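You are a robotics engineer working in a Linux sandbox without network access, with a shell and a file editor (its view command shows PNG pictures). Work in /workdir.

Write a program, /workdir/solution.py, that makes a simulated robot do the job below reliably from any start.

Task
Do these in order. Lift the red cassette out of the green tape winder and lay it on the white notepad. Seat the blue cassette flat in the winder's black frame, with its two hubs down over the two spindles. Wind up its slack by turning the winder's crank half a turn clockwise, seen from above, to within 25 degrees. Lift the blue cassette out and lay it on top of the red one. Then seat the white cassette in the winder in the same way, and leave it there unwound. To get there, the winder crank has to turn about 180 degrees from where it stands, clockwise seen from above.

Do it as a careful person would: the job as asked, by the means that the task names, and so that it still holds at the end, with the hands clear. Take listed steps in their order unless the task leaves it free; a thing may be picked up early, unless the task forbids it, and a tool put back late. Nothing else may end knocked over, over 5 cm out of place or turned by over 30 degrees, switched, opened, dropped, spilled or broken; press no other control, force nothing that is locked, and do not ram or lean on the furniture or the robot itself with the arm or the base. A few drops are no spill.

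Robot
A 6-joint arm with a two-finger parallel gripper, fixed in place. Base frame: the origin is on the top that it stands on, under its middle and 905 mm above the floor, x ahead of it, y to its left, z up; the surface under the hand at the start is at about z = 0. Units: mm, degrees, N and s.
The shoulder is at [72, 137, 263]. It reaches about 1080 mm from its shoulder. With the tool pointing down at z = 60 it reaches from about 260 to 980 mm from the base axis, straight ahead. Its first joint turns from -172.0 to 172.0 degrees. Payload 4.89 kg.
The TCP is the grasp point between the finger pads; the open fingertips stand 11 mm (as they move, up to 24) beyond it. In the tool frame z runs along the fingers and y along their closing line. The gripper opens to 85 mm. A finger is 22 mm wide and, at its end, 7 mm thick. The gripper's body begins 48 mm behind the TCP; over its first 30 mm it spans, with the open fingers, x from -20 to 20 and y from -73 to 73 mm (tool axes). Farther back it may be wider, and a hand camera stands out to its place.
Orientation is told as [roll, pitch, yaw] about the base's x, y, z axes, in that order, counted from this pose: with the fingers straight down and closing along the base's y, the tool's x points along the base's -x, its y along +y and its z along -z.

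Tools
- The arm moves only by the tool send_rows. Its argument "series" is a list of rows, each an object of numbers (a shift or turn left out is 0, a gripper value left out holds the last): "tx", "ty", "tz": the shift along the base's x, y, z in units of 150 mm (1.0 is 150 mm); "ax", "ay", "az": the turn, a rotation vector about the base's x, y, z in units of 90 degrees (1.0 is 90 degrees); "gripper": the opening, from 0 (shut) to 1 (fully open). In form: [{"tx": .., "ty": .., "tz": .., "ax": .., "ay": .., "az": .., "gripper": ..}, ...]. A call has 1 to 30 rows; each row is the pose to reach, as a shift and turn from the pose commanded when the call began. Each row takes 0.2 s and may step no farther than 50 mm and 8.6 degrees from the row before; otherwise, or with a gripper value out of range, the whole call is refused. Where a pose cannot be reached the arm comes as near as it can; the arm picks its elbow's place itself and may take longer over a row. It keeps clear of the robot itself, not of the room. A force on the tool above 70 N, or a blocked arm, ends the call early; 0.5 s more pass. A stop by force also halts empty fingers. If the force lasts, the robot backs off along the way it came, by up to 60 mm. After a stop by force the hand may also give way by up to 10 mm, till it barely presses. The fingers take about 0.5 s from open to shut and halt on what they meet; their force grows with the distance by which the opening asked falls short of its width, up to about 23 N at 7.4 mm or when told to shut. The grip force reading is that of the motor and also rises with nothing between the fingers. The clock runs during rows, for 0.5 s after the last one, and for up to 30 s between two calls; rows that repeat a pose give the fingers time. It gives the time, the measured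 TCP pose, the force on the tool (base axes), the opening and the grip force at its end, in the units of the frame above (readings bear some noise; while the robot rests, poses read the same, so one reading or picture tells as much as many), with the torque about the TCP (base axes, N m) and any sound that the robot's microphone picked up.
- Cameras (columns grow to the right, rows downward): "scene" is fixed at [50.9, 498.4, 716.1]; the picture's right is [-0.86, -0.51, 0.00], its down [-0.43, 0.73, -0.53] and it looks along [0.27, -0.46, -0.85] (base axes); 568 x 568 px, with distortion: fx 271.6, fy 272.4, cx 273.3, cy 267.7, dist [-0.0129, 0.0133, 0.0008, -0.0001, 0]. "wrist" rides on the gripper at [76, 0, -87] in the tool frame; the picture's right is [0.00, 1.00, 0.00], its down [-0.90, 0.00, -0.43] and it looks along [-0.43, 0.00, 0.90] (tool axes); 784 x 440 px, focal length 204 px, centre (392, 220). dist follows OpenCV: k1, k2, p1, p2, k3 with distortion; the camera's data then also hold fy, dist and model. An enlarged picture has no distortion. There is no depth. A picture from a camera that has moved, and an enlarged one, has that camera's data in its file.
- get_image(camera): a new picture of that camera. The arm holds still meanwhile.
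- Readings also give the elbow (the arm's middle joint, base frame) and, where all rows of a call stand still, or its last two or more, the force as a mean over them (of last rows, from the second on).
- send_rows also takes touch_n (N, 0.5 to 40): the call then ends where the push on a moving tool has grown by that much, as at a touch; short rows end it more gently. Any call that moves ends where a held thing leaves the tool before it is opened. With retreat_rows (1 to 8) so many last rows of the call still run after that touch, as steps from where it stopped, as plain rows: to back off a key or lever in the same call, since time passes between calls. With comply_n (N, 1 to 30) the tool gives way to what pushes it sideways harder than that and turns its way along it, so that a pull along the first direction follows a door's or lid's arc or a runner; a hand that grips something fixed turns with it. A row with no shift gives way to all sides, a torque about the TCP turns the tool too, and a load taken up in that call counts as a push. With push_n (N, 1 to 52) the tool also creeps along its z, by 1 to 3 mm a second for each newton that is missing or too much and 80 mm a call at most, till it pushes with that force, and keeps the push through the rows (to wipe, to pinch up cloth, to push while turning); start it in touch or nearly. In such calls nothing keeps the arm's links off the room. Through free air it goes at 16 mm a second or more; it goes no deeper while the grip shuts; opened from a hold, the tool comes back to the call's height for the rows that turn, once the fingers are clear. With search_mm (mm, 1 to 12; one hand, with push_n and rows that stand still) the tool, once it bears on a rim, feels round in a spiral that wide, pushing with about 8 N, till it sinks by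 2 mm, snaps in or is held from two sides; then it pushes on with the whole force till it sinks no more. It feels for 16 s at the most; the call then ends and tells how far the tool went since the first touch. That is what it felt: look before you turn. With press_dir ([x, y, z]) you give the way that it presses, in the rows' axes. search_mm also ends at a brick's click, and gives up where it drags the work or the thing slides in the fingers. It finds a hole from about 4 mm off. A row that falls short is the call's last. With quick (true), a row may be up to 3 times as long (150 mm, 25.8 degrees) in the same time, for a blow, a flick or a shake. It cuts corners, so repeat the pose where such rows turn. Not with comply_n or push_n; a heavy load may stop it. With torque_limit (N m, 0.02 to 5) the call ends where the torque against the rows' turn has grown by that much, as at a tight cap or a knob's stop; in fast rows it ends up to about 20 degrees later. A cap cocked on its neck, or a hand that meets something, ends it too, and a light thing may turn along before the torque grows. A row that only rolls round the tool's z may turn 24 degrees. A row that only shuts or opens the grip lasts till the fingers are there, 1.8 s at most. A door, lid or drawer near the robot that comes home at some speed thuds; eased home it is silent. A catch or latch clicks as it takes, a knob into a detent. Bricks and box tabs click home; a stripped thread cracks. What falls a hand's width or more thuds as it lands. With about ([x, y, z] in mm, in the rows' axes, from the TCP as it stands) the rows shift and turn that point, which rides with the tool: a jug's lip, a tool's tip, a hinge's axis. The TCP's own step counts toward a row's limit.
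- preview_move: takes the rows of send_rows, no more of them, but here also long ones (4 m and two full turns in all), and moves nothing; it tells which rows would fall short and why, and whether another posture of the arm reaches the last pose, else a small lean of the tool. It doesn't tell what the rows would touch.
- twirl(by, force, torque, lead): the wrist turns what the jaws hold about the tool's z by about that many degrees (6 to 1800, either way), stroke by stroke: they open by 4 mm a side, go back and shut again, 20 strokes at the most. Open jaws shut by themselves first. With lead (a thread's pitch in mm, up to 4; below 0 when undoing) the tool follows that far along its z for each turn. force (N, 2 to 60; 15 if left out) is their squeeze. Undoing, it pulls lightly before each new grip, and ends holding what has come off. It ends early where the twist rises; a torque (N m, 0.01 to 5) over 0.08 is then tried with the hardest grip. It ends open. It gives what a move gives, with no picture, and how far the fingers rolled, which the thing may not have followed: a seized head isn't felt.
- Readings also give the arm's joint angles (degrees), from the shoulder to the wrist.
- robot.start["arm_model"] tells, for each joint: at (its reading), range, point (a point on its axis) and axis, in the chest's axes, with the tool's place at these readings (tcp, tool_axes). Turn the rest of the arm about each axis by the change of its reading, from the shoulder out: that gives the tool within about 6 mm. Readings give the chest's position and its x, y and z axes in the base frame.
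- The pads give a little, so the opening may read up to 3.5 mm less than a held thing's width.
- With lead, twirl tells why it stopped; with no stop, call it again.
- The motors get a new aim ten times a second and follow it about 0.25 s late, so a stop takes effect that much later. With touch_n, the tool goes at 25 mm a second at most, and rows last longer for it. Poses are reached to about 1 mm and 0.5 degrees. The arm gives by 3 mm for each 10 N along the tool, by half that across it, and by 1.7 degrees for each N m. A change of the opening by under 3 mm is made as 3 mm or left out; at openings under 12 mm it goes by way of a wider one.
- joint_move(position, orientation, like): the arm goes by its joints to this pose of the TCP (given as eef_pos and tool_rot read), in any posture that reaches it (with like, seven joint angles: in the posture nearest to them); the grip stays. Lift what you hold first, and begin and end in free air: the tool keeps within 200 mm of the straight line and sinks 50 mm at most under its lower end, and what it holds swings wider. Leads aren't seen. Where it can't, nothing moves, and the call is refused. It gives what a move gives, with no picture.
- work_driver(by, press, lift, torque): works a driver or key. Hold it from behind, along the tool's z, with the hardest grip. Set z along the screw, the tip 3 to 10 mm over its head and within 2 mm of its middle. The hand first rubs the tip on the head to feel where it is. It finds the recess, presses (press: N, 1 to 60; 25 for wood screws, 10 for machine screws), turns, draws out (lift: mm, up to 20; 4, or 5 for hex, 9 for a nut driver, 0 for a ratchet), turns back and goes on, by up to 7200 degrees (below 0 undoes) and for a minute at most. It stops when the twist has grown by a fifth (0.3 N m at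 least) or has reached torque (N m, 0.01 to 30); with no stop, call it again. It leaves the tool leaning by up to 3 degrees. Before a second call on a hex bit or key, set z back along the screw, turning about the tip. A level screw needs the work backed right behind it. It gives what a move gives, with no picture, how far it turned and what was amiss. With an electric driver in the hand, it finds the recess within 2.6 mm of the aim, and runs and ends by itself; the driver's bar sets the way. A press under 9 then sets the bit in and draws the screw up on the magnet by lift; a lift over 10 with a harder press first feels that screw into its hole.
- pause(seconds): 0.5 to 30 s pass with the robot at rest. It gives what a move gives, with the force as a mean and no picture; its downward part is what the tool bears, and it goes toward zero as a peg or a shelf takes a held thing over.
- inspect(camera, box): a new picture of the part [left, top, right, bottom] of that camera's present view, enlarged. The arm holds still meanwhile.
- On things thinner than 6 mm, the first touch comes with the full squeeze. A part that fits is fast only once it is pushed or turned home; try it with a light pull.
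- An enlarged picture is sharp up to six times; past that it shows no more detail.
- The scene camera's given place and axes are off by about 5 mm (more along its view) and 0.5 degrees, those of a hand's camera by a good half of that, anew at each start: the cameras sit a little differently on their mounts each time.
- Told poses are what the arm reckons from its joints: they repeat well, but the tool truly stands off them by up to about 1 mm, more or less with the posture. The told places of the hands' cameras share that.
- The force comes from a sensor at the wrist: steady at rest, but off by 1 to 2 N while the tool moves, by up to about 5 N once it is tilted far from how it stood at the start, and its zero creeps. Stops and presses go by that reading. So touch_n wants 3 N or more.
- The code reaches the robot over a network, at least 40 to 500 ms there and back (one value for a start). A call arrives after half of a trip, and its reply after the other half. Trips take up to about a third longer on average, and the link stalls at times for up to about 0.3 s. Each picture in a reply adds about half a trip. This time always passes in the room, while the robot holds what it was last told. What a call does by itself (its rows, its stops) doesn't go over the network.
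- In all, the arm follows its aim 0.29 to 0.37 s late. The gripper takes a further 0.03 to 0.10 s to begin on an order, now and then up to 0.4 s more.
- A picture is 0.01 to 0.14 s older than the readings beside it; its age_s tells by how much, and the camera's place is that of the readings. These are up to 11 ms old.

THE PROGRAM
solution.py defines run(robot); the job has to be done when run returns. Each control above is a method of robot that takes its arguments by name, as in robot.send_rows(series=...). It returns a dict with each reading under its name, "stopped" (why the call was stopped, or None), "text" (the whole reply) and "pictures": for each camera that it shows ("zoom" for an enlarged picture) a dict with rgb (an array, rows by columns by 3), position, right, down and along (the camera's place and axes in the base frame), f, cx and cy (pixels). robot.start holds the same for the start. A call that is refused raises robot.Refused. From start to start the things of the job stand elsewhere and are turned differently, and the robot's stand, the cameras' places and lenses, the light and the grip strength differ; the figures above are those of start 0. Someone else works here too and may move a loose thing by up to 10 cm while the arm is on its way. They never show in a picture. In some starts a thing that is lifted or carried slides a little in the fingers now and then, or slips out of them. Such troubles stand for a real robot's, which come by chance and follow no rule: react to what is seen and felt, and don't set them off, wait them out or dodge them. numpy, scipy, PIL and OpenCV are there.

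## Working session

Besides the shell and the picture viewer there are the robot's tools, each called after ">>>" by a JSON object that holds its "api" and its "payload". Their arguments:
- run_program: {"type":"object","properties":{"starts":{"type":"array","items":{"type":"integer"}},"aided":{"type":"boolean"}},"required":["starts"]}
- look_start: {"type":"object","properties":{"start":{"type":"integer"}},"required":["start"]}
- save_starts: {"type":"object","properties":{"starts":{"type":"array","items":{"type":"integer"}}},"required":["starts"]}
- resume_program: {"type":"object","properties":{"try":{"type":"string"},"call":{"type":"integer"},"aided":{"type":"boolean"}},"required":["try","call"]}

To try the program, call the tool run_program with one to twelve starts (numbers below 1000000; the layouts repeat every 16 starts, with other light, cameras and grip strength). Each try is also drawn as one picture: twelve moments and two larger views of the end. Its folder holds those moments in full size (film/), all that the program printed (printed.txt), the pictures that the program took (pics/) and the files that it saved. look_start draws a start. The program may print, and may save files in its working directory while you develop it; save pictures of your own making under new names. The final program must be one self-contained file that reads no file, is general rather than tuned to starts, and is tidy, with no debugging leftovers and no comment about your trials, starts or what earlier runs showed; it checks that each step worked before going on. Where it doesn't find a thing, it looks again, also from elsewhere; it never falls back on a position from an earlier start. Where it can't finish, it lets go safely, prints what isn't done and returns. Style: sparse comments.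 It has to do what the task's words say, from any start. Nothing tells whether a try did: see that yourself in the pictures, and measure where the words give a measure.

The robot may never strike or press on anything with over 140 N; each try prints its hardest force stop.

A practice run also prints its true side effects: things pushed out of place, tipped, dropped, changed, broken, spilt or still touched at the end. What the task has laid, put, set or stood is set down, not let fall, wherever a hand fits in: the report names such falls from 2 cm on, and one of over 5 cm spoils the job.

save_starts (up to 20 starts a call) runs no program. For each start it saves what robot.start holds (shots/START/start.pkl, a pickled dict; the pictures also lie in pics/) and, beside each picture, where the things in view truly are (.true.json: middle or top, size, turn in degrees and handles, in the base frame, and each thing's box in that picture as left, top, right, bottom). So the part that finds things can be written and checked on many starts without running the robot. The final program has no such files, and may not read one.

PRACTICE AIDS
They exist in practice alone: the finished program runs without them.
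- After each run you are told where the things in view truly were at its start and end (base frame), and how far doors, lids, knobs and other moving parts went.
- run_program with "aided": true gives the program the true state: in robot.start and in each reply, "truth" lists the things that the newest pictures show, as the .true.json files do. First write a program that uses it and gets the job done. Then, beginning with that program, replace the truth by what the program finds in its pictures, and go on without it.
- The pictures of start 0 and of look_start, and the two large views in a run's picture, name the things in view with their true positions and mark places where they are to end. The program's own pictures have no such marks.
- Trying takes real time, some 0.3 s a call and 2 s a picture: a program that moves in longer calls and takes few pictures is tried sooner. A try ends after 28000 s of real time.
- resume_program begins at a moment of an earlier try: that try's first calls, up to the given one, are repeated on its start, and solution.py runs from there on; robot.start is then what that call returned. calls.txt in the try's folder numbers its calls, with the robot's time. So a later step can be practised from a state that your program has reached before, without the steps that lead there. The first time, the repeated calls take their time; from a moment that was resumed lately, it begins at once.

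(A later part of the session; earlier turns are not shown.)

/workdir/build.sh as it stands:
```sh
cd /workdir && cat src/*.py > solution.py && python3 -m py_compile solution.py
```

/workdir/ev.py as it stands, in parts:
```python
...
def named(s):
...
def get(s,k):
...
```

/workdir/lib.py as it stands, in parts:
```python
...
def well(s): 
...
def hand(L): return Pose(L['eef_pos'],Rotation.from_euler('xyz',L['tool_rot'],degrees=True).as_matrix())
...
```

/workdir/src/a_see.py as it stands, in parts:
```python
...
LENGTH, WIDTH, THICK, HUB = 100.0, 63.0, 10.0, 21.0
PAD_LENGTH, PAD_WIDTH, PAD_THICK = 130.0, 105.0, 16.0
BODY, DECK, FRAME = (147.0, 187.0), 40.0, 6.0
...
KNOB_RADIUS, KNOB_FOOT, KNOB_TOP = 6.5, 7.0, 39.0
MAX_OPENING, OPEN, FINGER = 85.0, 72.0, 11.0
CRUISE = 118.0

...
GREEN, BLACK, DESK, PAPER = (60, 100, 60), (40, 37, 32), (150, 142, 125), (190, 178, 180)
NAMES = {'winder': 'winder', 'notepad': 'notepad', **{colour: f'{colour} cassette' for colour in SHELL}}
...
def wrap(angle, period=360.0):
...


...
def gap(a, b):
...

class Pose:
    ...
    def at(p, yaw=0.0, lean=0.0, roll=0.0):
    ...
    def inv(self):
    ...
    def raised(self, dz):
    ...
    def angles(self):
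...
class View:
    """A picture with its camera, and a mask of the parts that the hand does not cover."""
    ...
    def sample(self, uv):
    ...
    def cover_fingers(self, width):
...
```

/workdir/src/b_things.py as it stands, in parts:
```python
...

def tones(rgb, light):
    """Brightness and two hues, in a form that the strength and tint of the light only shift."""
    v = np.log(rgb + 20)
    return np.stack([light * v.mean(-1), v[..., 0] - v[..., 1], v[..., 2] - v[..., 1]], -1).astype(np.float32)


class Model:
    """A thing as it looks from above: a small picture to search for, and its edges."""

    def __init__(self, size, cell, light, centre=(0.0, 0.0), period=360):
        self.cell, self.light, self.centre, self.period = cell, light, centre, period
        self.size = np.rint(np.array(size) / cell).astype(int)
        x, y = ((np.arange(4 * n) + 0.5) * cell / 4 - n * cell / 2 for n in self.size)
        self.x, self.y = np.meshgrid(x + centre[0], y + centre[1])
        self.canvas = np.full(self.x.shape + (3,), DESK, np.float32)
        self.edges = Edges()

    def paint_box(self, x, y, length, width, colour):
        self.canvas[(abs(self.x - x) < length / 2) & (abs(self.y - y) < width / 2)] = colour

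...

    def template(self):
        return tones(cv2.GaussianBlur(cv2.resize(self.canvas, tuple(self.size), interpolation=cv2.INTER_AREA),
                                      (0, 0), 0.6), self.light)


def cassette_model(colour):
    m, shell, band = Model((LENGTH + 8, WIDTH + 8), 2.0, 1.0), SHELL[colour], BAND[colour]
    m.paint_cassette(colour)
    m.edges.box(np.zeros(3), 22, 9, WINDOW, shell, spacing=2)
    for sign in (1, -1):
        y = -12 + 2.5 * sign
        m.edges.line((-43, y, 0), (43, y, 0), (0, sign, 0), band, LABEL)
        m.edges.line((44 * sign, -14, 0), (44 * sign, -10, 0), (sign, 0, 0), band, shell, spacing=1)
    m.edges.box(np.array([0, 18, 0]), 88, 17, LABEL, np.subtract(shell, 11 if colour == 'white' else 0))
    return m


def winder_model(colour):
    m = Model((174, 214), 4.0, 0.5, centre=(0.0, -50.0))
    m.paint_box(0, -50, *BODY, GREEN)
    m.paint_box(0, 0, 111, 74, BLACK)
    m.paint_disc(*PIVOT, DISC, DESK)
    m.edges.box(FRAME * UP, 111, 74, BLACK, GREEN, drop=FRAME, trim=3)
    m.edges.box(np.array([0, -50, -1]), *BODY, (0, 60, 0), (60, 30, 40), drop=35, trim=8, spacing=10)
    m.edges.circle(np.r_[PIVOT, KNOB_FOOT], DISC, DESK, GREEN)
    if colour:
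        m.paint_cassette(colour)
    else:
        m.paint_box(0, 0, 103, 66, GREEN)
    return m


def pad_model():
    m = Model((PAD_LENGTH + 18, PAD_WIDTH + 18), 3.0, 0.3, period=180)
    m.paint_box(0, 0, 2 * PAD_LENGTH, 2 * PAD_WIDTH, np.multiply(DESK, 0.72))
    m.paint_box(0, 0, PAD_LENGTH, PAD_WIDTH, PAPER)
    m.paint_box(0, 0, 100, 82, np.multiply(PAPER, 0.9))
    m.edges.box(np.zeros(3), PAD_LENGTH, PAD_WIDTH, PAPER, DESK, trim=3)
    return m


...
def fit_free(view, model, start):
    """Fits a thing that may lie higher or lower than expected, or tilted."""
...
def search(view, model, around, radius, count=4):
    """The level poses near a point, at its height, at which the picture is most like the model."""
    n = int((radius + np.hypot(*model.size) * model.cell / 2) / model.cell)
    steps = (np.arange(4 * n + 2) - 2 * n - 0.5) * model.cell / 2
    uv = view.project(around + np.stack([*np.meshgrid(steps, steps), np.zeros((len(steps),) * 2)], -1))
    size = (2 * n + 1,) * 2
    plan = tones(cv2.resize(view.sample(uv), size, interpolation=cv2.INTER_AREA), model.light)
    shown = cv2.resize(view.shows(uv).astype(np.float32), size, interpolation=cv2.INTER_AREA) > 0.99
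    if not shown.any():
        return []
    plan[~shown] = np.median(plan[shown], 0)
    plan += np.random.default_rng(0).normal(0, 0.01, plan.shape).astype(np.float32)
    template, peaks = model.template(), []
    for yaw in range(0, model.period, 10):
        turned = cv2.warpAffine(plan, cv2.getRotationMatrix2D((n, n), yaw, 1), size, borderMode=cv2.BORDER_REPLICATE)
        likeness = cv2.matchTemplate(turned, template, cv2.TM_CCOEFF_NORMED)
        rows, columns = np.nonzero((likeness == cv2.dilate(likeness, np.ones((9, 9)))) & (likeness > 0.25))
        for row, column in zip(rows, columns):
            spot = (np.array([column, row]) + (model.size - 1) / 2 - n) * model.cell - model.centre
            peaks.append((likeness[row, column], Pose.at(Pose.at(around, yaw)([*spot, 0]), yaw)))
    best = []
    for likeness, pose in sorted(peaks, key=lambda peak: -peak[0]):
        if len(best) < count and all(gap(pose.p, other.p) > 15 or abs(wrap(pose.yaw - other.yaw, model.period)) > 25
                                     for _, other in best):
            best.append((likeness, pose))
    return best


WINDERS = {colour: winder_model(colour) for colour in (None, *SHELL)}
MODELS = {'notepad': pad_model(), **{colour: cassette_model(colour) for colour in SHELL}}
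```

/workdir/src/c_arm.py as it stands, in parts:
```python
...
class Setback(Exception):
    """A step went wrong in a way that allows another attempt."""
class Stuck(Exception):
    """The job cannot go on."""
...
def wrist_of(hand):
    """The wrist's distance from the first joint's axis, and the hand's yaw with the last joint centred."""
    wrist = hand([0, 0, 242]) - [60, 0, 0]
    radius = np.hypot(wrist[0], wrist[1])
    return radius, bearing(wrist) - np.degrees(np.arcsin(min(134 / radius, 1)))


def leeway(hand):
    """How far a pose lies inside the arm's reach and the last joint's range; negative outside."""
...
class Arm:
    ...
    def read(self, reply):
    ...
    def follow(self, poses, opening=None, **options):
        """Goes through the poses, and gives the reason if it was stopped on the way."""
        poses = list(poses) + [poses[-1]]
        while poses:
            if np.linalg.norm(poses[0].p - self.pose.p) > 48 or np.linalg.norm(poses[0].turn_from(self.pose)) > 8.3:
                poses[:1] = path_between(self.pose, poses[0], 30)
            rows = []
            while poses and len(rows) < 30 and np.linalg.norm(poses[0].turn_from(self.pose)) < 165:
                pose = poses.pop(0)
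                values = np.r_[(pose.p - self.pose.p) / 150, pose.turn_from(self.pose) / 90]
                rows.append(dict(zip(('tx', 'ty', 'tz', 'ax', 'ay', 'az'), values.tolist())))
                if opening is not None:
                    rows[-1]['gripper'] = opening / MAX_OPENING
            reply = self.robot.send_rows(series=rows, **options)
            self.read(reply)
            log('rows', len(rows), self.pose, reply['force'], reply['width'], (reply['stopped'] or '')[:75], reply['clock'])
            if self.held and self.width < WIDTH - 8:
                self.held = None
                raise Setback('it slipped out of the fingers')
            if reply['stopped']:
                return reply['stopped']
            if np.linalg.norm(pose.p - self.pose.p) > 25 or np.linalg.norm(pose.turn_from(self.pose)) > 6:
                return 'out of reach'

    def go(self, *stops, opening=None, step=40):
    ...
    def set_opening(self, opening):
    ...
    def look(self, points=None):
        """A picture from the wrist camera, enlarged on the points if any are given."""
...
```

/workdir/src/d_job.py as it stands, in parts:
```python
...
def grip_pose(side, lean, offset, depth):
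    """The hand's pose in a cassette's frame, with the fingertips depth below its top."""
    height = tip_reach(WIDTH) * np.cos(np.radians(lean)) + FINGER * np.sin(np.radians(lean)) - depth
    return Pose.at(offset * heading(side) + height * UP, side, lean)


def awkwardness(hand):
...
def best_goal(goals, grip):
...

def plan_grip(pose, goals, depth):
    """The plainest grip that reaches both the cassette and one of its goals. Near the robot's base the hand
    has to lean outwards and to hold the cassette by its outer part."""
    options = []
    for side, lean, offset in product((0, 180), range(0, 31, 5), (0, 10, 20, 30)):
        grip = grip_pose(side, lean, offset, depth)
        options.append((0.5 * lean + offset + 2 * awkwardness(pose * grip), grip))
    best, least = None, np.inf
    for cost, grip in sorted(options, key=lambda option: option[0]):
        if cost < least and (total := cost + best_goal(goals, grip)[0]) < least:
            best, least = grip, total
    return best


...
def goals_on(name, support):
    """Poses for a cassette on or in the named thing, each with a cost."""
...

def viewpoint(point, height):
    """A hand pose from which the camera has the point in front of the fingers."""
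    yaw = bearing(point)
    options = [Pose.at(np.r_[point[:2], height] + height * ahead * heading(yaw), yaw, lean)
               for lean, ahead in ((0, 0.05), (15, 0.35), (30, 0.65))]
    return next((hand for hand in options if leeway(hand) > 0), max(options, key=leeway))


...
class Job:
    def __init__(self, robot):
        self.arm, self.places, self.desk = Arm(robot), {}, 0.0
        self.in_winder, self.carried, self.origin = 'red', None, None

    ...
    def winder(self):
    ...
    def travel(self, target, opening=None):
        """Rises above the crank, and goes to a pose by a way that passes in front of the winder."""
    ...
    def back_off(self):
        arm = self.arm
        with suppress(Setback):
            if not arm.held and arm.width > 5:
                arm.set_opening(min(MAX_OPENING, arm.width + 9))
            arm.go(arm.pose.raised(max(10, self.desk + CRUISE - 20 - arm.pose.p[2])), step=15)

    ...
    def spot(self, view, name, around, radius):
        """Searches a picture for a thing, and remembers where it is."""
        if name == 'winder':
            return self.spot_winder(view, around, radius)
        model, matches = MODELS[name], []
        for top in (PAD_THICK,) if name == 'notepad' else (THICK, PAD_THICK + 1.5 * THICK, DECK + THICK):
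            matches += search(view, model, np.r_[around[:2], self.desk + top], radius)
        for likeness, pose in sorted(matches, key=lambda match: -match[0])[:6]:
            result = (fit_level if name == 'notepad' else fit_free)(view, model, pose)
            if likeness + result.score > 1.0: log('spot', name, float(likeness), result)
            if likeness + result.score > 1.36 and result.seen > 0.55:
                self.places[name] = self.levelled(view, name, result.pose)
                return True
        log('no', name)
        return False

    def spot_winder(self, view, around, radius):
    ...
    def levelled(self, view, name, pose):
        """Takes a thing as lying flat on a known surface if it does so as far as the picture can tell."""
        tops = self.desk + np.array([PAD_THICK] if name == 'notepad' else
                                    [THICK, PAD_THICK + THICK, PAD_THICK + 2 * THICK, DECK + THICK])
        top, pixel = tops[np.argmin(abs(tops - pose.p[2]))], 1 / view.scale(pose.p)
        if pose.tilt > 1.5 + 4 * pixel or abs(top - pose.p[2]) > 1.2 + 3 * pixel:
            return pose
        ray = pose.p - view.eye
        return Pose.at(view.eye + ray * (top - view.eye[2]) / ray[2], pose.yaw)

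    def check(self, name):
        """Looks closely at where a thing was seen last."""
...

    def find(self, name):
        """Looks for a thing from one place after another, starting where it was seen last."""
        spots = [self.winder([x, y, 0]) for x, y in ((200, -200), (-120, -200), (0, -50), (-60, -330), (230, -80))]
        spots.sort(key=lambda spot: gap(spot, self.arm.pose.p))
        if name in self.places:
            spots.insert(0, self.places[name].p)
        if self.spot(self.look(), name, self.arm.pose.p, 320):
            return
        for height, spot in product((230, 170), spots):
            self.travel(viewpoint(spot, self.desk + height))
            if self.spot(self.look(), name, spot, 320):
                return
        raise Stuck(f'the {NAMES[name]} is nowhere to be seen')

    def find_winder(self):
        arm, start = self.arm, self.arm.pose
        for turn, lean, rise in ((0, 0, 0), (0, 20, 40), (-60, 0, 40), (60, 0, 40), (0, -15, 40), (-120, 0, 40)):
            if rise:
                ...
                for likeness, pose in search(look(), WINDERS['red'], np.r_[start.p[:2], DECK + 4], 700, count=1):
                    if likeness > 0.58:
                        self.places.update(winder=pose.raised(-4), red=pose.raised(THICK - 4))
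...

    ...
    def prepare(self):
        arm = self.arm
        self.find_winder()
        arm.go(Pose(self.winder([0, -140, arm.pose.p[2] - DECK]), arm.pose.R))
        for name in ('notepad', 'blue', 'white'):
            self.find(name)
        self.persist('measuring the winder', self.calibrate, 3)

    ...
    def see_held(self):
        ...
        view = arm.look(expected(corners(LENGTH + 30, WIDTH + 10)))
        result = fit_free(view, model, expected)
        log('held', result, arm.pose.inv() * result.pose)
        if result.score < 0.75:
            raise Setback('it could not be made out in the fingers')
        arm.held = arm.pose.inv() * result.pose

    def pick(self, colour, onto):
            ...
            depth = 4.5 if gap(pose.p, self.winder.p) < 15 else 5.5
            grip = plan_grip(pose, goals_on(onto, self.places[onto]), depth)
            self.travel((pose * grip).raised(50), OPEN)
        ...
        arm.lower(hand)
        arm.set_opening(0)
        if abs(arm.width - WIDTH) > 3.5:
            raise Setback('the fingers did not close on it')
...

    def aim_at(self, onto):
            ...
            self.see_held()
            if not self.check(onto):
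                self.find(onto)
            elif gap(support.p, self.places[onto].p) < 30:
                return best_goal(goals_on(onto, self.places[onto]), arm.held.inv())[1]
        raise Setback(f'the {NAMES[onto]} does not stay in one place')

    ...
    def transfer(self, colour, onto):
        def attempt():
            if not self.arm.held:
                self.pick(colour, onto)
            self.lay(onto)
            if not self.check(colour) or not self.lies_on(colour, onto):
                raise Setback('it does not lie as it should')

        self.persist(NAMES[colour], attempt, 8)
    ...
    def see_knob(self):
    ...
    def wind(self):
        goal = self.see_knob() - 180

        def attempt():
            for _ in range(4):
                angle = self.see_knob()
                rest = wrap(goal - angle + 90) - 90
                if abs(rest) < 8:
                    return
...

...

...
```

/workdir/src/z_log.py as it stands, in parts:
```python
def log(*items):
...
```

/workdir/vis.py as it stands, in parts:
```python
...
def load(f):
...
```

```bash
cd /workdir && cp -r src src_v1 && python3 - <<'EOF'
import re
s=open('src/b_things.py').read()
s=s.replace('''def tones(rgb, light):
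    """Brightness and two hues, in a form that the strength and tint of the light only shift."""
    v = np.log(rgb + 20)
    return np.stack([light * v.mean(-1), v[..., 0] - v[..., 1], v[..., 2] - v[..., 1]], -1).astype(np.float32)


class Model:
    """A thing as it looks from above: a small picture to search for, and its edges."""

    def __init__(self, size, cell, light, centre=(0.0, 0.0), period=360):
        self.cell, self.light, self.centre, self.period = cell, light, centre, period
''','''class Model:
    """A thing as it looks from above: a small picture to search for, and its edges."""

    def __init__(self, size, cell, gains, blur, centre=(0.0, 0.0), period=360):
        self.cell, self.gains, self.blur, self.centre, self.period = cell, gains, blur, centre, period
''')
s=s.replace('''    def template(self):
        return tones(cv2.GaussianBlur(cv2.resize(self.canvas, tuple(self.size), interpolation=cv2.INTER_AREA),
                                      (0, 0), 0.6), self.light)
''','''    def relief(self, rgb, shown):
        """Brightness and two hues against their surroundings, so that the light matters little."""
        r, g, b = np.log(rgb + 20).transpose(2, 0, 1)
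        tones = np.dstack([(r + g + b) / 3, r - g, b - g]) * self.gains * shown[..., None]
        mean, share = (cv2.GaussianBlur(x, (0, 0), self.blur / self.cell) for x in (tones, shown * 1.0))
        return (np.tanh(tones - mean / (share[..., None] + 1e-6)) * shown[..., None]).astype(np.float32)

    def template(self):
        rgb = cv2.GaussianBlur(cv2.resize(self.canvas, tuple(self.size), interpolation=cv2.INTER_AREA), (0, 0), 0.6)
        return self.relief(rgb, np.ones(rgb.shape[:2], bool))
''')
s=s.replace("Model((LENGTH + 8, WIDTH + 8), 2.0, 1.0)","Model((LENGTH + 8, WIDTH + 8), 2.0, *eval(os.environ.get('CAS','(3,3,3),15')))")
s=s.replace("Model((174, 214), 4.0, 0.5, centre","Model((174, 214), 4.0, *eval(os.environ.get('WIN','(1,2,2),100')), centre")
s=s.replace("Model((PAD_LENGTH + 18, PAD_WIDTH + 18), 3.0, 0.3, period=180)","Model((PAD_LENGTH + 14, PAD_WIDTH + 14), 2.5, *eval(os.environ.get('PAD','(10,5,15),8')), period=180)")
s=s.replace("    m.paint_box(0, 0, 100, 82, np.multiply(PAPER, 0.9))\n","    for y in (np.arange(8) - 3.5) * 10.7:\n        m.paint_box(0, y, 92, 4, np.multiply(PAPER, 0.75))\n")
s=s.replace('''    plan = tones(cv2.resize(view.sample(uv), size, interpolation=cv2.INTER_AREA), model.light)
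''','')
s=s.replace('''    plan[~shown] = np.median(plan[shown], 0)
    plan += np.random.default_rng(0).normal(0, 0.01, plan.shape).astype(np.float32)
''','''    plan = model.relief(cv2.resize(view.sample(uv), size, interpolation=cv2.INTER_AREA), shown)
    plan += np.random.default_rng(0).normal(0, 0.05, plan.shape).astype(np.float32)
''')
s=s.replace("for yaw in range(0, model.period, 10):","for yaw in np.arange(36) * model.period / 36:")
s='import os\n'+s
open('src/b_things.py','w').write(s)
EOF
for p in '(10,5,15),8' '(10,5,20),5' '(6,3,15),12'; do echo $p; PAD=$p python3 ev.py notepad; done
```

```text
(10,5,15),8
notepad time 0.72
 true n 33 likeness pct [0.6  0.69 0.76 0.81]
   T 13 start vis 0.94 sc 0.42 [0.62 0.94 0.86]
   T 6 053_wrist vis 0.83 sc 0.91 [0.61 0.96 0.71]
   T 6 060_zoom vis 0.83 sc 1.62 [0.59 1.   0.69]
   T 6 052_zoom vis 0.83 sc 1.98 [0.59 1.   0.72]
   T 5 start vis 1.00 sc 0.56 [0.66 0.94 1.  ]
   T 1 start vis 0.84 sc 0.68 [0.65 0.98 0.77]
   T 3 start vis 1.00 sc 0.65 [0.64 1.   1.  ]
   T 9 start vis 1.00 sc 0.61 [0.67 0.98 1.  ]
 false max likeness [0.48 0.51 0.51 0.53]
   F 6 055_wrist vis 0.53 [0.35 0.74 0.55]
   F 8 surv2 vis 1.00 [0.47 0.61 1.  ]
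   F 5 pad vis 1.00 [0.36 0.72 1.  ]
   F 0 wind vis 0.70 [0.41 0.65 0.54]
   F 10 start vis 0.21 [0.34 0.72 0.68]
(10,5,20),5
notepad time 0.67
 true n 33 likeness pct [0.56 0.65 0.74 0.77]
   T 6 053_wrist vis 0.83 sc 0.91 [0.56 0.96 0.71]
   T 6 052_zoom vis 0.83 sc 1.98 [0.55 1.   0.72]
   T 6 060_zoom vis 0.83 sc 1.62 [0.55 1.   0.69]
   T 13 start vis 0.94 sc 0.42 [0.61 0.94 0.86]
   T 5 start vis 1.00 sc 0.56 [0.63 0.94 1.  ]
   T 3 start vis 1.00 sc 0.65 [0.6 1.  1. ]
   T 9 start vis 1.00 sc 0.61 [0.62 0.98 1.  ]
   T 1 start vis 0.84 sc 0.68 [0.63 0.98 0.77]
 false max likeness [0.52 0.53 0.55 0.55]
   F 8 surv2 vis 1.00 [0.49 0.61 1.  ]
   F 15 pad vis 1.00 [0.55 0.53 1.  ]
   F 0 pad vis 1.00 [0.55 0.53 1.  ]
   F 5 pad vis 1.00 [0.36 0.72 1.  ]
   F 15 surv2 vis 1.00 [0.53 0.53 1.  ]
(6,3,15),12
notepad time 0.66
 true n 33 likeness pct [0.58 0.66 0.76 0.81]
   T 13 start vis 0.94 sc 0.42 [0.56 0.94 0.86]
   T 6 053_wrist vis 0.83 sc 0.91 [0.59 0.96 0.71]
   T 6 060_zoom vis 0.83 sc 1.62 [0.57 1.   0.69]
   T 1 start vis 0.84 sc 0.68 [0.6  0.98 0.77]
   T 6 052_zoom vis 0.83 sc 1.98 [0.58 1.   0.72]
   T 5 start vis 1.00 sc 0.56 [0.65 0.94 1.  ]
   T 3 start vis 1.00 sc 0.65 [0.62 1.   1.  ]
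   T 9 start vis 1.00 sc 0.61 [0.66 0.98 1.  ]
 false max likeness [0.46 0.49 0.49 0.5 ]
   F 5 surv2 vis 1.00 [0.34 0.82 1.  ]
   F 6 055_wrist vis 0.53 [0.37 0.74 0.55]
   F 5 pad vis 1.00 [0.34 0.72 1.  ]
   F 8 surv2 vis 1.00 [0.4  0.61 1.  ]
   F 15 pad vis 1.00 [0.5 0.5 1. ]
```

```bash
cd /workdir && for p in '(3,3,3),15' '(4,4,4),7'; do echo $p; CAS=$p python3 ev.py white blue; done
```

```text
(3,3,3),15
white time 0.71
 true n 36 likeness pct [0.39 0.59 0.67 0.71]
   T 12 start vis 1.00 sc 0.52 [0 0 0]
   T 14 start vis 1.00 sc 0.38 [0 0 0]
   T 12 surv2 vis 0.75 sc 0.53 [0.58 0.67 0.88]
   T 4 start vis 1.00 sc 0.40 [0.52 0.81 1.  ]
   T 13 start vis 1.00 sc 0.34 [0.59 0.77 1.  ]
   T 5 start vis 1.00 sc 0.43 [0.58 0.83 1.  ]
   T 6 start vis 1.00 sc 0.39 [0.58 0.85 1.  ]
   T 8 surv1 vis 1.00 sc 0.55 [0.58 0.86 1.  ]
 false max likeness [0.47 0.51 0.62 0.66]
   F 12 start vis 1.00 [0.66 0.75 1.  ]
   F 14 start vis 1.00 [0.62 0.75 1.  ]
   F 20 cas0 vis 0.64 [0.41 0.79 0.62]
   F 15 cas1 vis 1.00 [0.4  0.78 1.  ]
   F 10 surv2 vis 0.62 [0.51 0.58 0.67]
blue time 0.70
 true n 53 likeness pct [0.61 0.69 0.76 0.78]
   T 7 start vis 0.83 sc 0.41 [0 0 0]
   T 8 surv2 vis 0.85 sc 0.52 [0.65 0.55 0.85]
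   T 4 start vis 1.00 sc 0.45 [0.71 0.54 1.  ]
   T 14 wind vis 1.00 sc 0.85 [0.56 0.7  1.  ]
   T 12 surv2 vis 1.00 sc 0.55 [0.76 0.51 1.  ]
   T 14 surv2 vis 0.99 sc 0.58 [0.65 0.63 1.  ]
   T 5 start vis 1.00 sc 0.47 [0.71 0.57 1.  ]
   T 9 start vis 0.91 sc 0.45 [0.61 0.68 0.99]
 false max likeness [0.51 0.51 0.52 0.58]
   F 5 cas1 vis 0.99 [0.4  0.92 0.52]
   F 7 start vis 0.83 [0.58 0.61 0.86]
   F 12 surv2 vis 1.00 [0.45 0.64 1.  ]
   F 6 start vis 1.00 [0.44 0.65 1.  ]
   F 8 surv2 vis 0.85 [0.35 0.73 1.  ]
(4,4,4),7
white time 0.69
 true n 36 likeness pct [0.37 0.58 0.66 0.71]
   T 12 start vis 1.00 sc 0.52 [0 0 0]
   T 14 start vis 1.00 sc 0.38 [0 0 0]
   T 12 surv2 vis 0.75 sc 0.53 [0.6  0.67 0.88]
   T 4 start vis 1.00 sc 0.40 [0.5  0.81 1.  ]
   T 13 start vis 1.00 sc 0.34 [0.58 0.77 1.  ]
   T 6 start vis 1.00 sc 0.39 [0.56 0.85 1.  ]
   T 5 start vis 1.00 sc 0.43 [0.58 0.83 1.  ]
   T 8 surv1 vis 1.00 sc 0.55 [0.56 0.86 1.  ]
 false max likeness [0.57 0.61 0.63 0.65]
   F 12 start vis 1.00 [0.65 0.75 1.  ]
   F 14 start vis 1.00 [0.61 0.75 1.  ]
   F 14 cas1 vis 1.00 [0.63 0.73 1.  ]
   F 10 cas1 vis 1.00 [0.57 0.72 1.  ]
   F 15 cas1 vis 1.00 [0.5  0.78 1.  ]
blue time 0.66
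 true n 53 likeness pct [0.58 0.67 0.73 0.76]
   T 7 start vis 0.83 sc 0.41 [0 0 0]
   T 8 surv2 vis 0.85 sc 0.52 [0.63 0.55 0.85]
   T 14 wind vis 1.00 sc 0.85 [0.53 0.7  1.  ]
   T 4 start vis 1.00 sc 0.45 [0.69 0.54 1.  ]
   T 14 surv2 vis 0.99 sc 0.58 [0.61 0.63 1.  ]
   T 9 start vis 0.91 sc 0.45 [0.56 0.68 0.99]
   T 12 surv2 vis 1.00 sc 0.55 [0.73 0.51 1.  ]
   T 10 start vis 1.00 sc 0.57 [0.68 0.59 1.  ]
 false max likeness [0.5  0.51 0.51 0.56]
   F 8 cas1 vis 0.98 [0.46 0.77 0.88]
   F 7 start vis 0.83 [0.56 0.61 0.86]
   F 6 surv2 vis 1.00 [0.44 0.71 1.  ]
   F 14 cas0 vis 1.00 [0.41 0.71 1.  ]
   F 11 start vis 1.00 [0.43 0.67 1.  ]
```

```bash
cd /workdir && CAS='(2,2,2),25' python3 ev.py white blue | grep -v "^   T" ; cat > ev2.py <<'EOF'
from lib import *
from multiprocessing import Pool
def one(a):
    s,cam=a
    st=pickle.load(open(f'shots/{s}/start.pkl','rb')); v=View(st['pictures'][cam])
    if cam=='wrist': v.cover_fingers(85)
    res=search(v,WINDERS['red'],np.r_[st['eef_pos'][:2],44],700,count=3)
    tr=[l for l,p in res if gap(p.p,well(s).p)<30 and abs(wrap(p.yaw-well(s).yaw))<15]
    fa=[l for l,p in res if not(gap(p.p,well(s).p)<30 and abs(wrap(p.yaw-well(s).yaw))<15)]
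    return max(tr+[0]),max(fa+[0])
if __name__=='__main__':
    for cam in ('wrist','scene'):
        R=np.array(Pool().map(one,[(s,cam) for s in range(16)]))
        print(cam,'T',R[:,0].round(2)); print(cam,'F',R[:,1].round(2))
EOF
for p in '(1,2,2),100' '(1,3,3),40'; do echo $p; WIN=$p python3 ev2.py; done
```

```text
white time 0.69
 true n 36 likeness pct [0.41 0.6  0.67 0.71]
 false max likeness [0.48 0.5  0.63 0.66]
   F 12 start vis 1.00 [0.66 0.75 1.  ]
   F 14 start vis 1.00 [0.63 0.75 1.  ]
   F 20 cas0 vis 0.64 [0.42 0.79 0.62]
   F 15 surv1 vis 1.00 [0.36 0.71 1.  ]
   F 10 surv2 vis 0.62 [0.5  0.56 0.67]
blue time 0.70
 true n 53 likeness pct [0.61 0.7  0.75 0.79]
 false max likeness [0.49 0.5  0.5  0.6 ]
   F 5 cas1 vis 0.99 [0.37 0.92 0.52]
   F 7 start vis 0.83 [0.6  0.61 0.86]
   F 10 cas0 vis 1.00 [0.49 0.57 1.  ]
   F 3 surv2 vis 0.54 [0.34 0.7  0.58]
   F 8 cas0 vis 1.00 [0.49 0.54 1.  ]
(1,2,2),100
wrist T [0.7  0.79 0.68 0.   0.69 0.84 0.85 0.72 0.9  0.   0.44 0.87 0.66 0.65
 0.74 0.83]
wrist F [0.35 0.46 0.34 0.33 0.38 0.43 0.42 0.38 0.42 0.31 0.38 0.44 0.35 0.44
 0.41 0.45]
scene T [0.62 0.7  0.58 0.64 0.6  0.78 0.69 0.57 0.69 0.72 0.77 0.69 0.62 0.79
 0.65 0.69]
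scene F [0.38 0.37 0.37 0.36 0.34 0.45 0.34 0.36 0.34 0.34 0.43 0.37 0.35 0.42
 0.34 0.38]
(1,3,3),40
wrist T [0.65 0.79 0.63 0.28 0.63 0.81 0.83 0.69 0.89 0.28 0.48 0.85 0.62 0.65
 0.7  0.81]
wrist F [0.38 0.46 0.35 0.29 0.42 0.53 0.48 0.4  0.54 0.3  0.46 0.55 0.37 0.45
 0.47 0.53]
scene T [0.56 0.65 0.53 0.59 0.53 0.76 0.65 0.52 0.63 0.67 0.74 0.64 0.54 0.77
 0.6  0.65]
scene F [0.37 0.4  0.33 0.38 0.31 0.5  0.36 0.33 0.39 0.38 0.5  0.4  0.38 0.48
 0.39 0.41]
```

```bash
cd /workdir && python3 - <<'EOF'
s=open('src/b_things.py').read()
s=s.replace("*eval(os.environ.get('CAS','(3,3,3),15'))","(2, 2, 2), 25").replace("*eval(os.environ.get('WIN','(1,2,2),100'))","(1, 2, 2), 100").replace("*eval(os.environ.get('PAD','(10,5,15),8'))","(10, 5, 15), 8").replace("import os\n","")
open('src/b_things.py','w').write(s)
EOF
grep -h knob runs/011_*/log.txt; cat > t10.py <<'EOF'
from ev import *
for s in range(16):
    W=well(s); L=W*Pose.at([0,0,0],180); N=named(s)
    out=[]
    for k in ('notepad','blue','white'):
        q=L.inv()*N[k]; out.append('%s (%4.0f %4.0f) yaw %4.0f r %3.0f lant %3.0f'%(k[0],q.p[0],q.p[1],q.yaw,gap(N[k].p,(0,0)),gap(q.p,(377,0))))
    print('%2d'%s,' | '.join(out))
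EOF
python3 t10.py
```

```text
knob 1.00
knob 1.00
knob 180.00
knob 0.00
knob 0.00
knob 180.00
 0 n (-185  251) yaw  -21 r 339 lant 616 | b (  35  232) yaw   39 r 556 lant 413 | w ( 228  273) yaw  109 r 752 lant 311
 1 n (-170  265) yaw -136 r 356 lant 608 | b (  13  262) yaw   70 r 537 lant 448 | w ( 261  278) yaw   11 r 785 lant 301
 2 n (-210  289) yaw  139 r 323 lant 654 | b ( -24  219) yaw  -83 r 496 lant 457 | w ( 159  228) yaw  -91 r 680 lant 315
 3 n (-233  185) yaw  -27 r 287 lant 637 | b ( 143  291) yaw  128 r 669 lant 373 | w ( 282  296) yaw  -56 r 808 lant 311
 4 n (-276  277) yaw  166 r 256 lant 709 | b (  67  311) yaw   -8 r 597 lant 439 | w ( 203  217) yaw   -4 r 723 lant 278
 5 n (-175  291) yaw -148 r 357 lant 624 | b (  24  299) yaw   23 r 553 lant 462 | w ( 159  289) yaw  112 r 685 lant 362
 6 n (-312  209) yaw  -18 r 208 lant 720 | b ( -41  227) yaw  117 r 480 lant 476 | w ( 200  234) yaw  -74 r 721 lant 293
 7 n (-207  283) yaw  -79 r 324 lant 649 | b (  75  244) yaw  -69 r 597 lant 388 | w ( 222  245) yaw -169 r 743 lant 290
 8 n (-233  183) yaw   43 r 288 lant 637 | b ( 126  218) yaw -108 r 646 lant 332 | w ( 230  231) yaw -106 r 751 lant 274
 9 n (-231  215) yaw   69 r 289 lant 645 | b (  45  229) yaw   54 r 566 lant 403 | w ( 163  206) yaw   84 r 683 lant 297
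10 n (-195  181) yaw  -13 r 325 lant 600 | b ( -20  304) yaw  -63 r 511 lant 500 | w ( 136   87) yaw   77 r 666 lant 256
11 n (-252  288) yaw   -3 r 282 lant 692 | b ( 136   90) yaw  -91 r 665 lant 257 | w (  84  256) yaw  -36 r 607 lant 389
12 n (-240  230) yaw -112 r 282 lant 658 | b (  21  216) yaw  108 r 541 lant 416 | w ( 127   96) yaw   87 r 655 lant 268
13 n (-181  254) yaw  -19 r 344 lant 613 | b (  10  273) yaw   -5 r 535 lant 458 | w ( 165  270) yaw   23 r 689 lant 343
14 n (-242  267) yaw   81 r 286 lant 674 | b (-100  294) yaw -104 r 430 lant 560 | w ( 347  248) yaw  -41 r 868 lant 250
15 n (-284  159) yaw  100 r 240 lant 680 | b (  29  313) yaw  -87 r 561 lant 468 | w ( 236  275) yaw  -44 r 760 lant 309
```

```bash
cd /workdir && python3 - <<'EOF'
def sub(f,*pairs):
    s=open(f).read()
    for a,b in pairs:
        assert s.count(a)==1,(f,a,s.count(a))
        s=s.replace(a,b)
    open(f,'w').write(s)
sub('src/a_see.py',("MAX_OPENING, OPEN, FINGER = 85.0, 72.0, 11.0","MAX_OPENING, OPEN, SQUEEZE, FINGER = 85.0, 72.0, 55.0, 11.0"))
sub('src/c_arm.py',("self.width < WIDTH - 8","self.width < SQUEEZE + 3"))
sub('src/d_job.py',
("FINGER * np.sin(np.radians(lean)) - depth","FINGER * np.sin(np.radians(abs(lean))) - depth"),
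('''def plan_grip(pose, goals, depth):
    """The plainest grip that reaches both the cassette and one of its goals. Near the robot's base the hand
    has to lean outwards and to hold the cassette by its outer part."""
    options = []
    for side, lean, offset in product((0, 180), range(0, 31, 5), (0, 10, 20, 30)):
        grip = grip_pose(side, lean, offset, depth)
        options.append((0.5 * lean + offset + 2 * awkwardness(pose * grip), grip))
''','''def plan_grip(pose, goals, depth, clearing):
    """The plainest grip that reaches both the cassette and one of its goals. The hand always leans, because the
    pads' corners hold a low edge better than their ends, and by preference towards the clearing. Near the
    robot's base it has to lean outwards and to hold the cassette by its outer part."""
    options = []
    for side, lean, offset in product((0, 180), (-15, 15, 20, 25, 30), (0, 10, 20, 30)):
        grip = grip_pose(side, lean, offset, depth)
        stray = max(0, gap((pose * grip)([0, 0, WRIST]), clearing) - 220)
        options.append((0.5 * abs(lean - 3) + offset + 2 * awkwardness(pose * grip) + 0.3 * stray, grip))
'''),
("grip = plan_grip(pose, goals_on(onto, self.places[onto]), depth)","grip = plan_grip(pose, goals_on(onto, self.places[onto]), depth, self.winder([0, -170, 0]))"),
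('''        model, matches = MODELS[name], []
        for top in (PAD_THICK,) if name == 'notepad' else (THICK, PAD_THICK + 1.5 * THICK, DECK + THICK):
            matches += search(view, model, np.r_[around[:2], self.desk + top], radius)
        for likeness, pose in sorted(matches, key=lambda match: -match[0])[:6]:
            result = (fit_level if name == 'notepad' else fit_free)(view, model, pose)
            if likeness + result.score > 1.0: log('spot', name, float(likeness), result)
            if likeness + result.score > 1.36 and result.seen > 0.55:
                self.places[name] = self.levelled(view, name, result.pose)
                return True
        log('no', name)
        return False
''','''        model, best, merit = MODELS[name], None, 1.32
        for top in sorted(tops_of(name), key=lambda top: abs(self.desk + top - around[2])):
            for likeness, pose in search(view, model, np.r_[around[:2], self.desk + top], radius):
                result = (fit_level if name == 'notepad' else fit_free)(view, model, pose)
                if likeness + result.score > 1.15: log('spot', name, float(likeness), result)
                if likeness + result.score > merit and result.seen > 0.55:
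                    best, merit = result.pose, likeness + result.score
            if merit > 1.48:
                break
        if best:
            self.places[name] = self.levelled(view, name, best)
        else: log('no', name)
        return best is not None
'''),
('''        tops = self.desk + np.array([PAD_THICK] if name == 'notepad' else
                                    [THICK, PAD_THICK + THICK, PAD_THICK + 2 * THICK, DECK + THICK])
''','''        tops = self.desk + np.array(tops_of(name))
'''),
("pose.tilt > 1.5 + 4 * pixel","pose.tilt > 2 + 4 * pixel"),
('''def viewpoint(''','''def tops_of(name):
    """How high above the desk a thing's top can be if it lies flat."""
    return [PAD_THICK] if name == 'notepad' else [THICK, PAD_THICK + THICK, PAD_THICK + 2 * THICK, DECK + THICK]


def viewpoint('''),
('''    def find(self, name):
        """Looks for a thing from one place after another, starting where it was seen last."""
        spots = [self.winder([x, y, 0]) for x, y in ((200, -200), (-120, -200), (0, -50), (-60, -330), (230, -80))]
        spots.sort(key=lambda spot: gap(spot, self.arm.pose.p))
        if name in self.places:
            spots.insert(0, self.places[name].p)
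        if self.spot(self.look(), name, self.arm.pose.p, 320):
            return
        for height, spot in product((230, 170), spots):
            self.travel(viewpoint(spot, self.desk + height))
            if self.spot(self.look(), name, spot, 320):
                return
        raise Stuck(f'the {NAMES[name]} is nowhere to be seen')
''','''    def find(self, *names):
        """Looks for things from one place after another, starting where they were seen last."""
        spots = [self.winder([x, y, -DECK]) for x, y in ((0, -230), (220, -230), (-180, -230), (0, -50), (230, -80))]
        spots = [self.places[name].p for name in names if name in self.places] + spots
        for height, spot in [(None, self.arm.pose.p * [1, 1, 0]), *product((230, 170), spots)]:
            if height:
                self.travel(viewpoint(spot, self.desk + height))
            view = self.look()
            names = [name for name in names if not self.spot(view, name, spot, 340)]
            if not names:
                return
        raise Stuck(f'the {NAMES[names[0]]} is nowhere to be seen')
'''),
("if likeness > 0.58:","if likeness > 0.55:"),
('''        arm.go(Pose(self.winder([0, -140, arm.pose.p[2] - DECK]), arm.pose.R))
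        for name in ('notepad', 'blue', 'white'):
            self.find(name)
''','''        self.find('notepad', 'blue', 'white')
'''),
('''        arm = self.arm
        self.find_winder()''','''        self.find_winder()'''),
('''        result = fit_free(view, model, expected)
        log('held', result, arm.pose.inv() * result.pose)
        if result.score < 0.75:
            raise Setback('it could not be made out in the fingers')
        arm.held = arm.pose.inv() * result.pose
''','''        results = []
        for pitch, shift in product((0, -15, 15, -35, 35), (0, -14, 14)):
            results.append(fit_free(view, model, expected * Pose.at([shift, 0, 0], 0, pitch)))
            if results[-1].score > 0.92:
                break
        result = max(results, key=lambda option: option.score)
        log('held', len(results), result, arm.pose.inv() * result.pose)
        if result.score < 0.75:
            raise Setback('it could not be made out in the fingers')
        held = arm.pose.inv() * result.pose
        yaw, pitch, roll = held.angles
        arm.held = Pose.at(held.p, yaw, pitch, roll if abs(roll) > 3 else 0)
'''),
('''        arm.set_opening(0)
        if abs(arm.width - WIDTH) > 3.5:''','''        arm.set_opening(SQUEEZE)
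        if abs(arm.width - WIDTH) > 3.5:'''),
('''            if not self.check(onto):
                self.find(onto)
            elif gap(support.p, self.places[onto].p) < 30:
''','''            if not self.check(onto):
                self.find(onto)
            if gap(support.p, self.places[onto].p) < 30:
'''),
('''        goal = self.see_knob() - 180

        def attempt():
            for _ in range(4):
                angle = self.see_knob()
                rest = wrap(goal - angle + 90) - 90
''','''        def attempt():
            for _ in range(4):
                angle = self.see_knob()
                if self.crank_goal is None:
                    self.crank_goal = angle - 180
                rest = wrap(self.crank_goal - angle + 90) - 90
'''),
("self.in_winder, self.carried, self.origin = 'red', None, None","self.in_winder, self.carried, self.origin, self.crank_goal = 'red', None, None, None"),
)
sub('src/c_arm.py',("hand([0, 0, 242])","hand([0, 0, WRIST])"))
sub('src/a_see.py',("CRUISE = 118.0","WRIST, CRUISE = 242.0, 118.0"))
EOF
cat > t10.py <<'EOF'
from ev import *
for s in range(16):
    W=well(s); L=W*Pose.at([0,0,0],180); N=named(s); out=[]
    def desc(pose,onto,sup,d):
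        goals=goals_on(onto,sup); g=plan_grip(pose,goals,d,W([0,-170,0])); c,goal=best_goal(goals,g)
        h=pose*g
        out.append('lean %3.0f off %2.0f yaw %4.0f lee %3.0f/%3.0f lant %3.0f/%3.0f'%(g.angles[1],abs(g.p[0]),wrap(h.yaw-L.yaw),leeway(h),leeway(goal*g),gap(L.inv()(h([0,0,242])),(377,0)),gap(L.inv()((goal*g)([0,0,242])),(377,0))))
        return goal
    red=desc(W.raised(10),'notepad',N['notepad'],4.5); desc(N['blue'],'winder',W,5.5); desc(W.raised(10),'red',red,4.5); desc(N['white'],'winder',W,5.5)
    print('%2d'%s,' | '.join(out))
EOF
python3 t10.py; sh build.sh
```

```text
 0 lean  15 off  0 yaw    0 lee 125/ 47 lant 314/553 | lean  15 off  0 yaw   39 lee 114/ 24 lant 400/440 | lean  15 off  0 yaw    0 lee 125/ 47 lant 314/553 | lean  15 off  0 yaw  -71 lee  99/125 lant 249/314
 1 lean  15 off  0 yaw    0 lee 125/ 64 lant 314/589 | lean  15 off  0 yaw -110 lee  67/125 lant 436/314 | lean  15 off  0 yaw    0 lee 125/ 64 lant 314/589 | lean -15 off  0 yaw   11 lee 143/ 15 lant 320/314
 2 lean  15 off  0 yaw    0 lee 125/ 13 lant 314/594 | lean  15 off  0 yaw   97 lee  56/125 lant 496/314 | lean  15 off  0 yaw    0 lee 125/ 13 lant 314/594 | lean  15 off  0 yaw   89 lee  67/125 lant 363/314
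 3 lean  20 off  0 yaw    0 lee 126/ 17 lant 294/556 | lean  15 off  0 yaw  -52 lee 116/125 lant 311/314 | lean  20 off  0 yaw    0 lee 126/ 17 lant 294/556 | lean  15 off  0 yaw  124 lee  37/125 lant 371/314
 4 lean  25 off  0 yaw    0 lee 127/  0 lant 275/609 | lean  15 off  0 yaw   -8 lee 155/ 24 lant 391/440 | lean  25 off  0 yaw    0 lee 127/  0 lant 275/609 | lean -15 off  0 yaw   -4 lee 153/ 15 lant 324/314
 5 lean  15 off  0 yaw    0 lee 123/ 77 lant 314/595 | lean  15 off  0 yaw   23 lee 132/ 26 lant 438/440 | lean  15 off  0 yaw    0 lee 123/ 77 lant 314/595 | lean  15 off  0 yaw  -68 lee 105/123 lant 302/314
 6 lean  30 off 20 yaw    0 lee 129/  1 lant 236/588 | lean  15 off  0 yaw  -63 lee 118/125 lant 426/314 | lean  30 off 20 yaw    0 lee 129/  1 lant 236/588 | lean  15 off  0 yaw  106 lee  50/125 lant 353/314
 7 lean  20 off  0 yaw    0 lee 126/  1 lant 294/702 | lean  15 off  0 yaw  111 lee  45/125 lant 444/314 | lean  20 off  0 yaw    0 lee 126/  1 lant 294/702 | lean -15 off  0 yaw   11 lee 140/116 lant 318/440
 8 lean  20 off  0 yaw    0 lee 126/  2 lant 294/599 | lean  15 off  0 yaw   72 lee  83/125 lant 362/314 | lean  20 off  0 yaw    0 lee 126/  2 lant 294/599 | lean -15 off  0 yaw   74 lee  72/116 lant 237/440
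 9 lean  30 off  0 yaw    0 lee 128/ 13 lant 256/653 | lean  15 off  0 yaw   54 lee 100/ 24 lant 407/440 | lean  30 off  0 yaw    0 lee 128/ 13 lant 256/653 | lean  15 off  0 yaw  -96 lee  82/125 lant 263/314
10 lean  15 off  0 yaw    0 lee 123/ 63 lant 314/538 | lean  15 off  0 yaw  117 lee  41/123 lant 557/314 | lean  15 off  0 yaw    0 lee 123/ 63 lant 314/538 | lean  15 off  0 yaw -103 lee  89/123 lant 256/314
11 lean  20 off  0 yaw    0 lee 126/ 14 lant 294/616 | lean  15 off  0 yaw   89 lee  54/125 lant 284/314 | lean  20 off  0 yaw    0 lee 126/ 14 lant 294/616 | lean  15 off  0 yaw  -36 lee 135/ 24 lant 327/440
12 lean  30 off  0 yaw    0 lee 128/ 13 lant 256/666 | lean  15 off  0 yaw  -72 lee 108/125 lant 371/314 | lean  30 off  0 yaw    0 lee 128/ 13 lant 256/666 | lean  15 off  0 yaw  -93 lee  96/125 lant 255/314
13 lean  15 off  0 yaw    0 lee 123/ 68 lant 314/550 | lean  15 off  0 yaw   -5 lee 154/ 26 lant 406/440 | lean  15 off  0 yaw    0 lee 123/ 68 lant 314/550 | lean -15 off  0 yaw   23 lee 124/ 17 lant 365/314
14 lean  25 off  0 yaw    0 lee 127/  0 lant 275/706 | lean  15 off  0 yaw   76 lee  87/125 lant 582/314 | lean  25 off  0 yaw    0 lee 127/  0 lant 275/706 | lean  20 off  0 yaw  139 lee  19/126 lant 316/294
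15 lean  30 off 20 yaw    0 lee 129/  8 lant 236/592 | lean  15 off  0 yaw   93 lee  72/125 lant 514/314 | lean  30 off 20 yaw    0 lee 129/  8 lant 236/592 | lean  15 off  0 yaw  136 lee  23/125 lant 369/314
```

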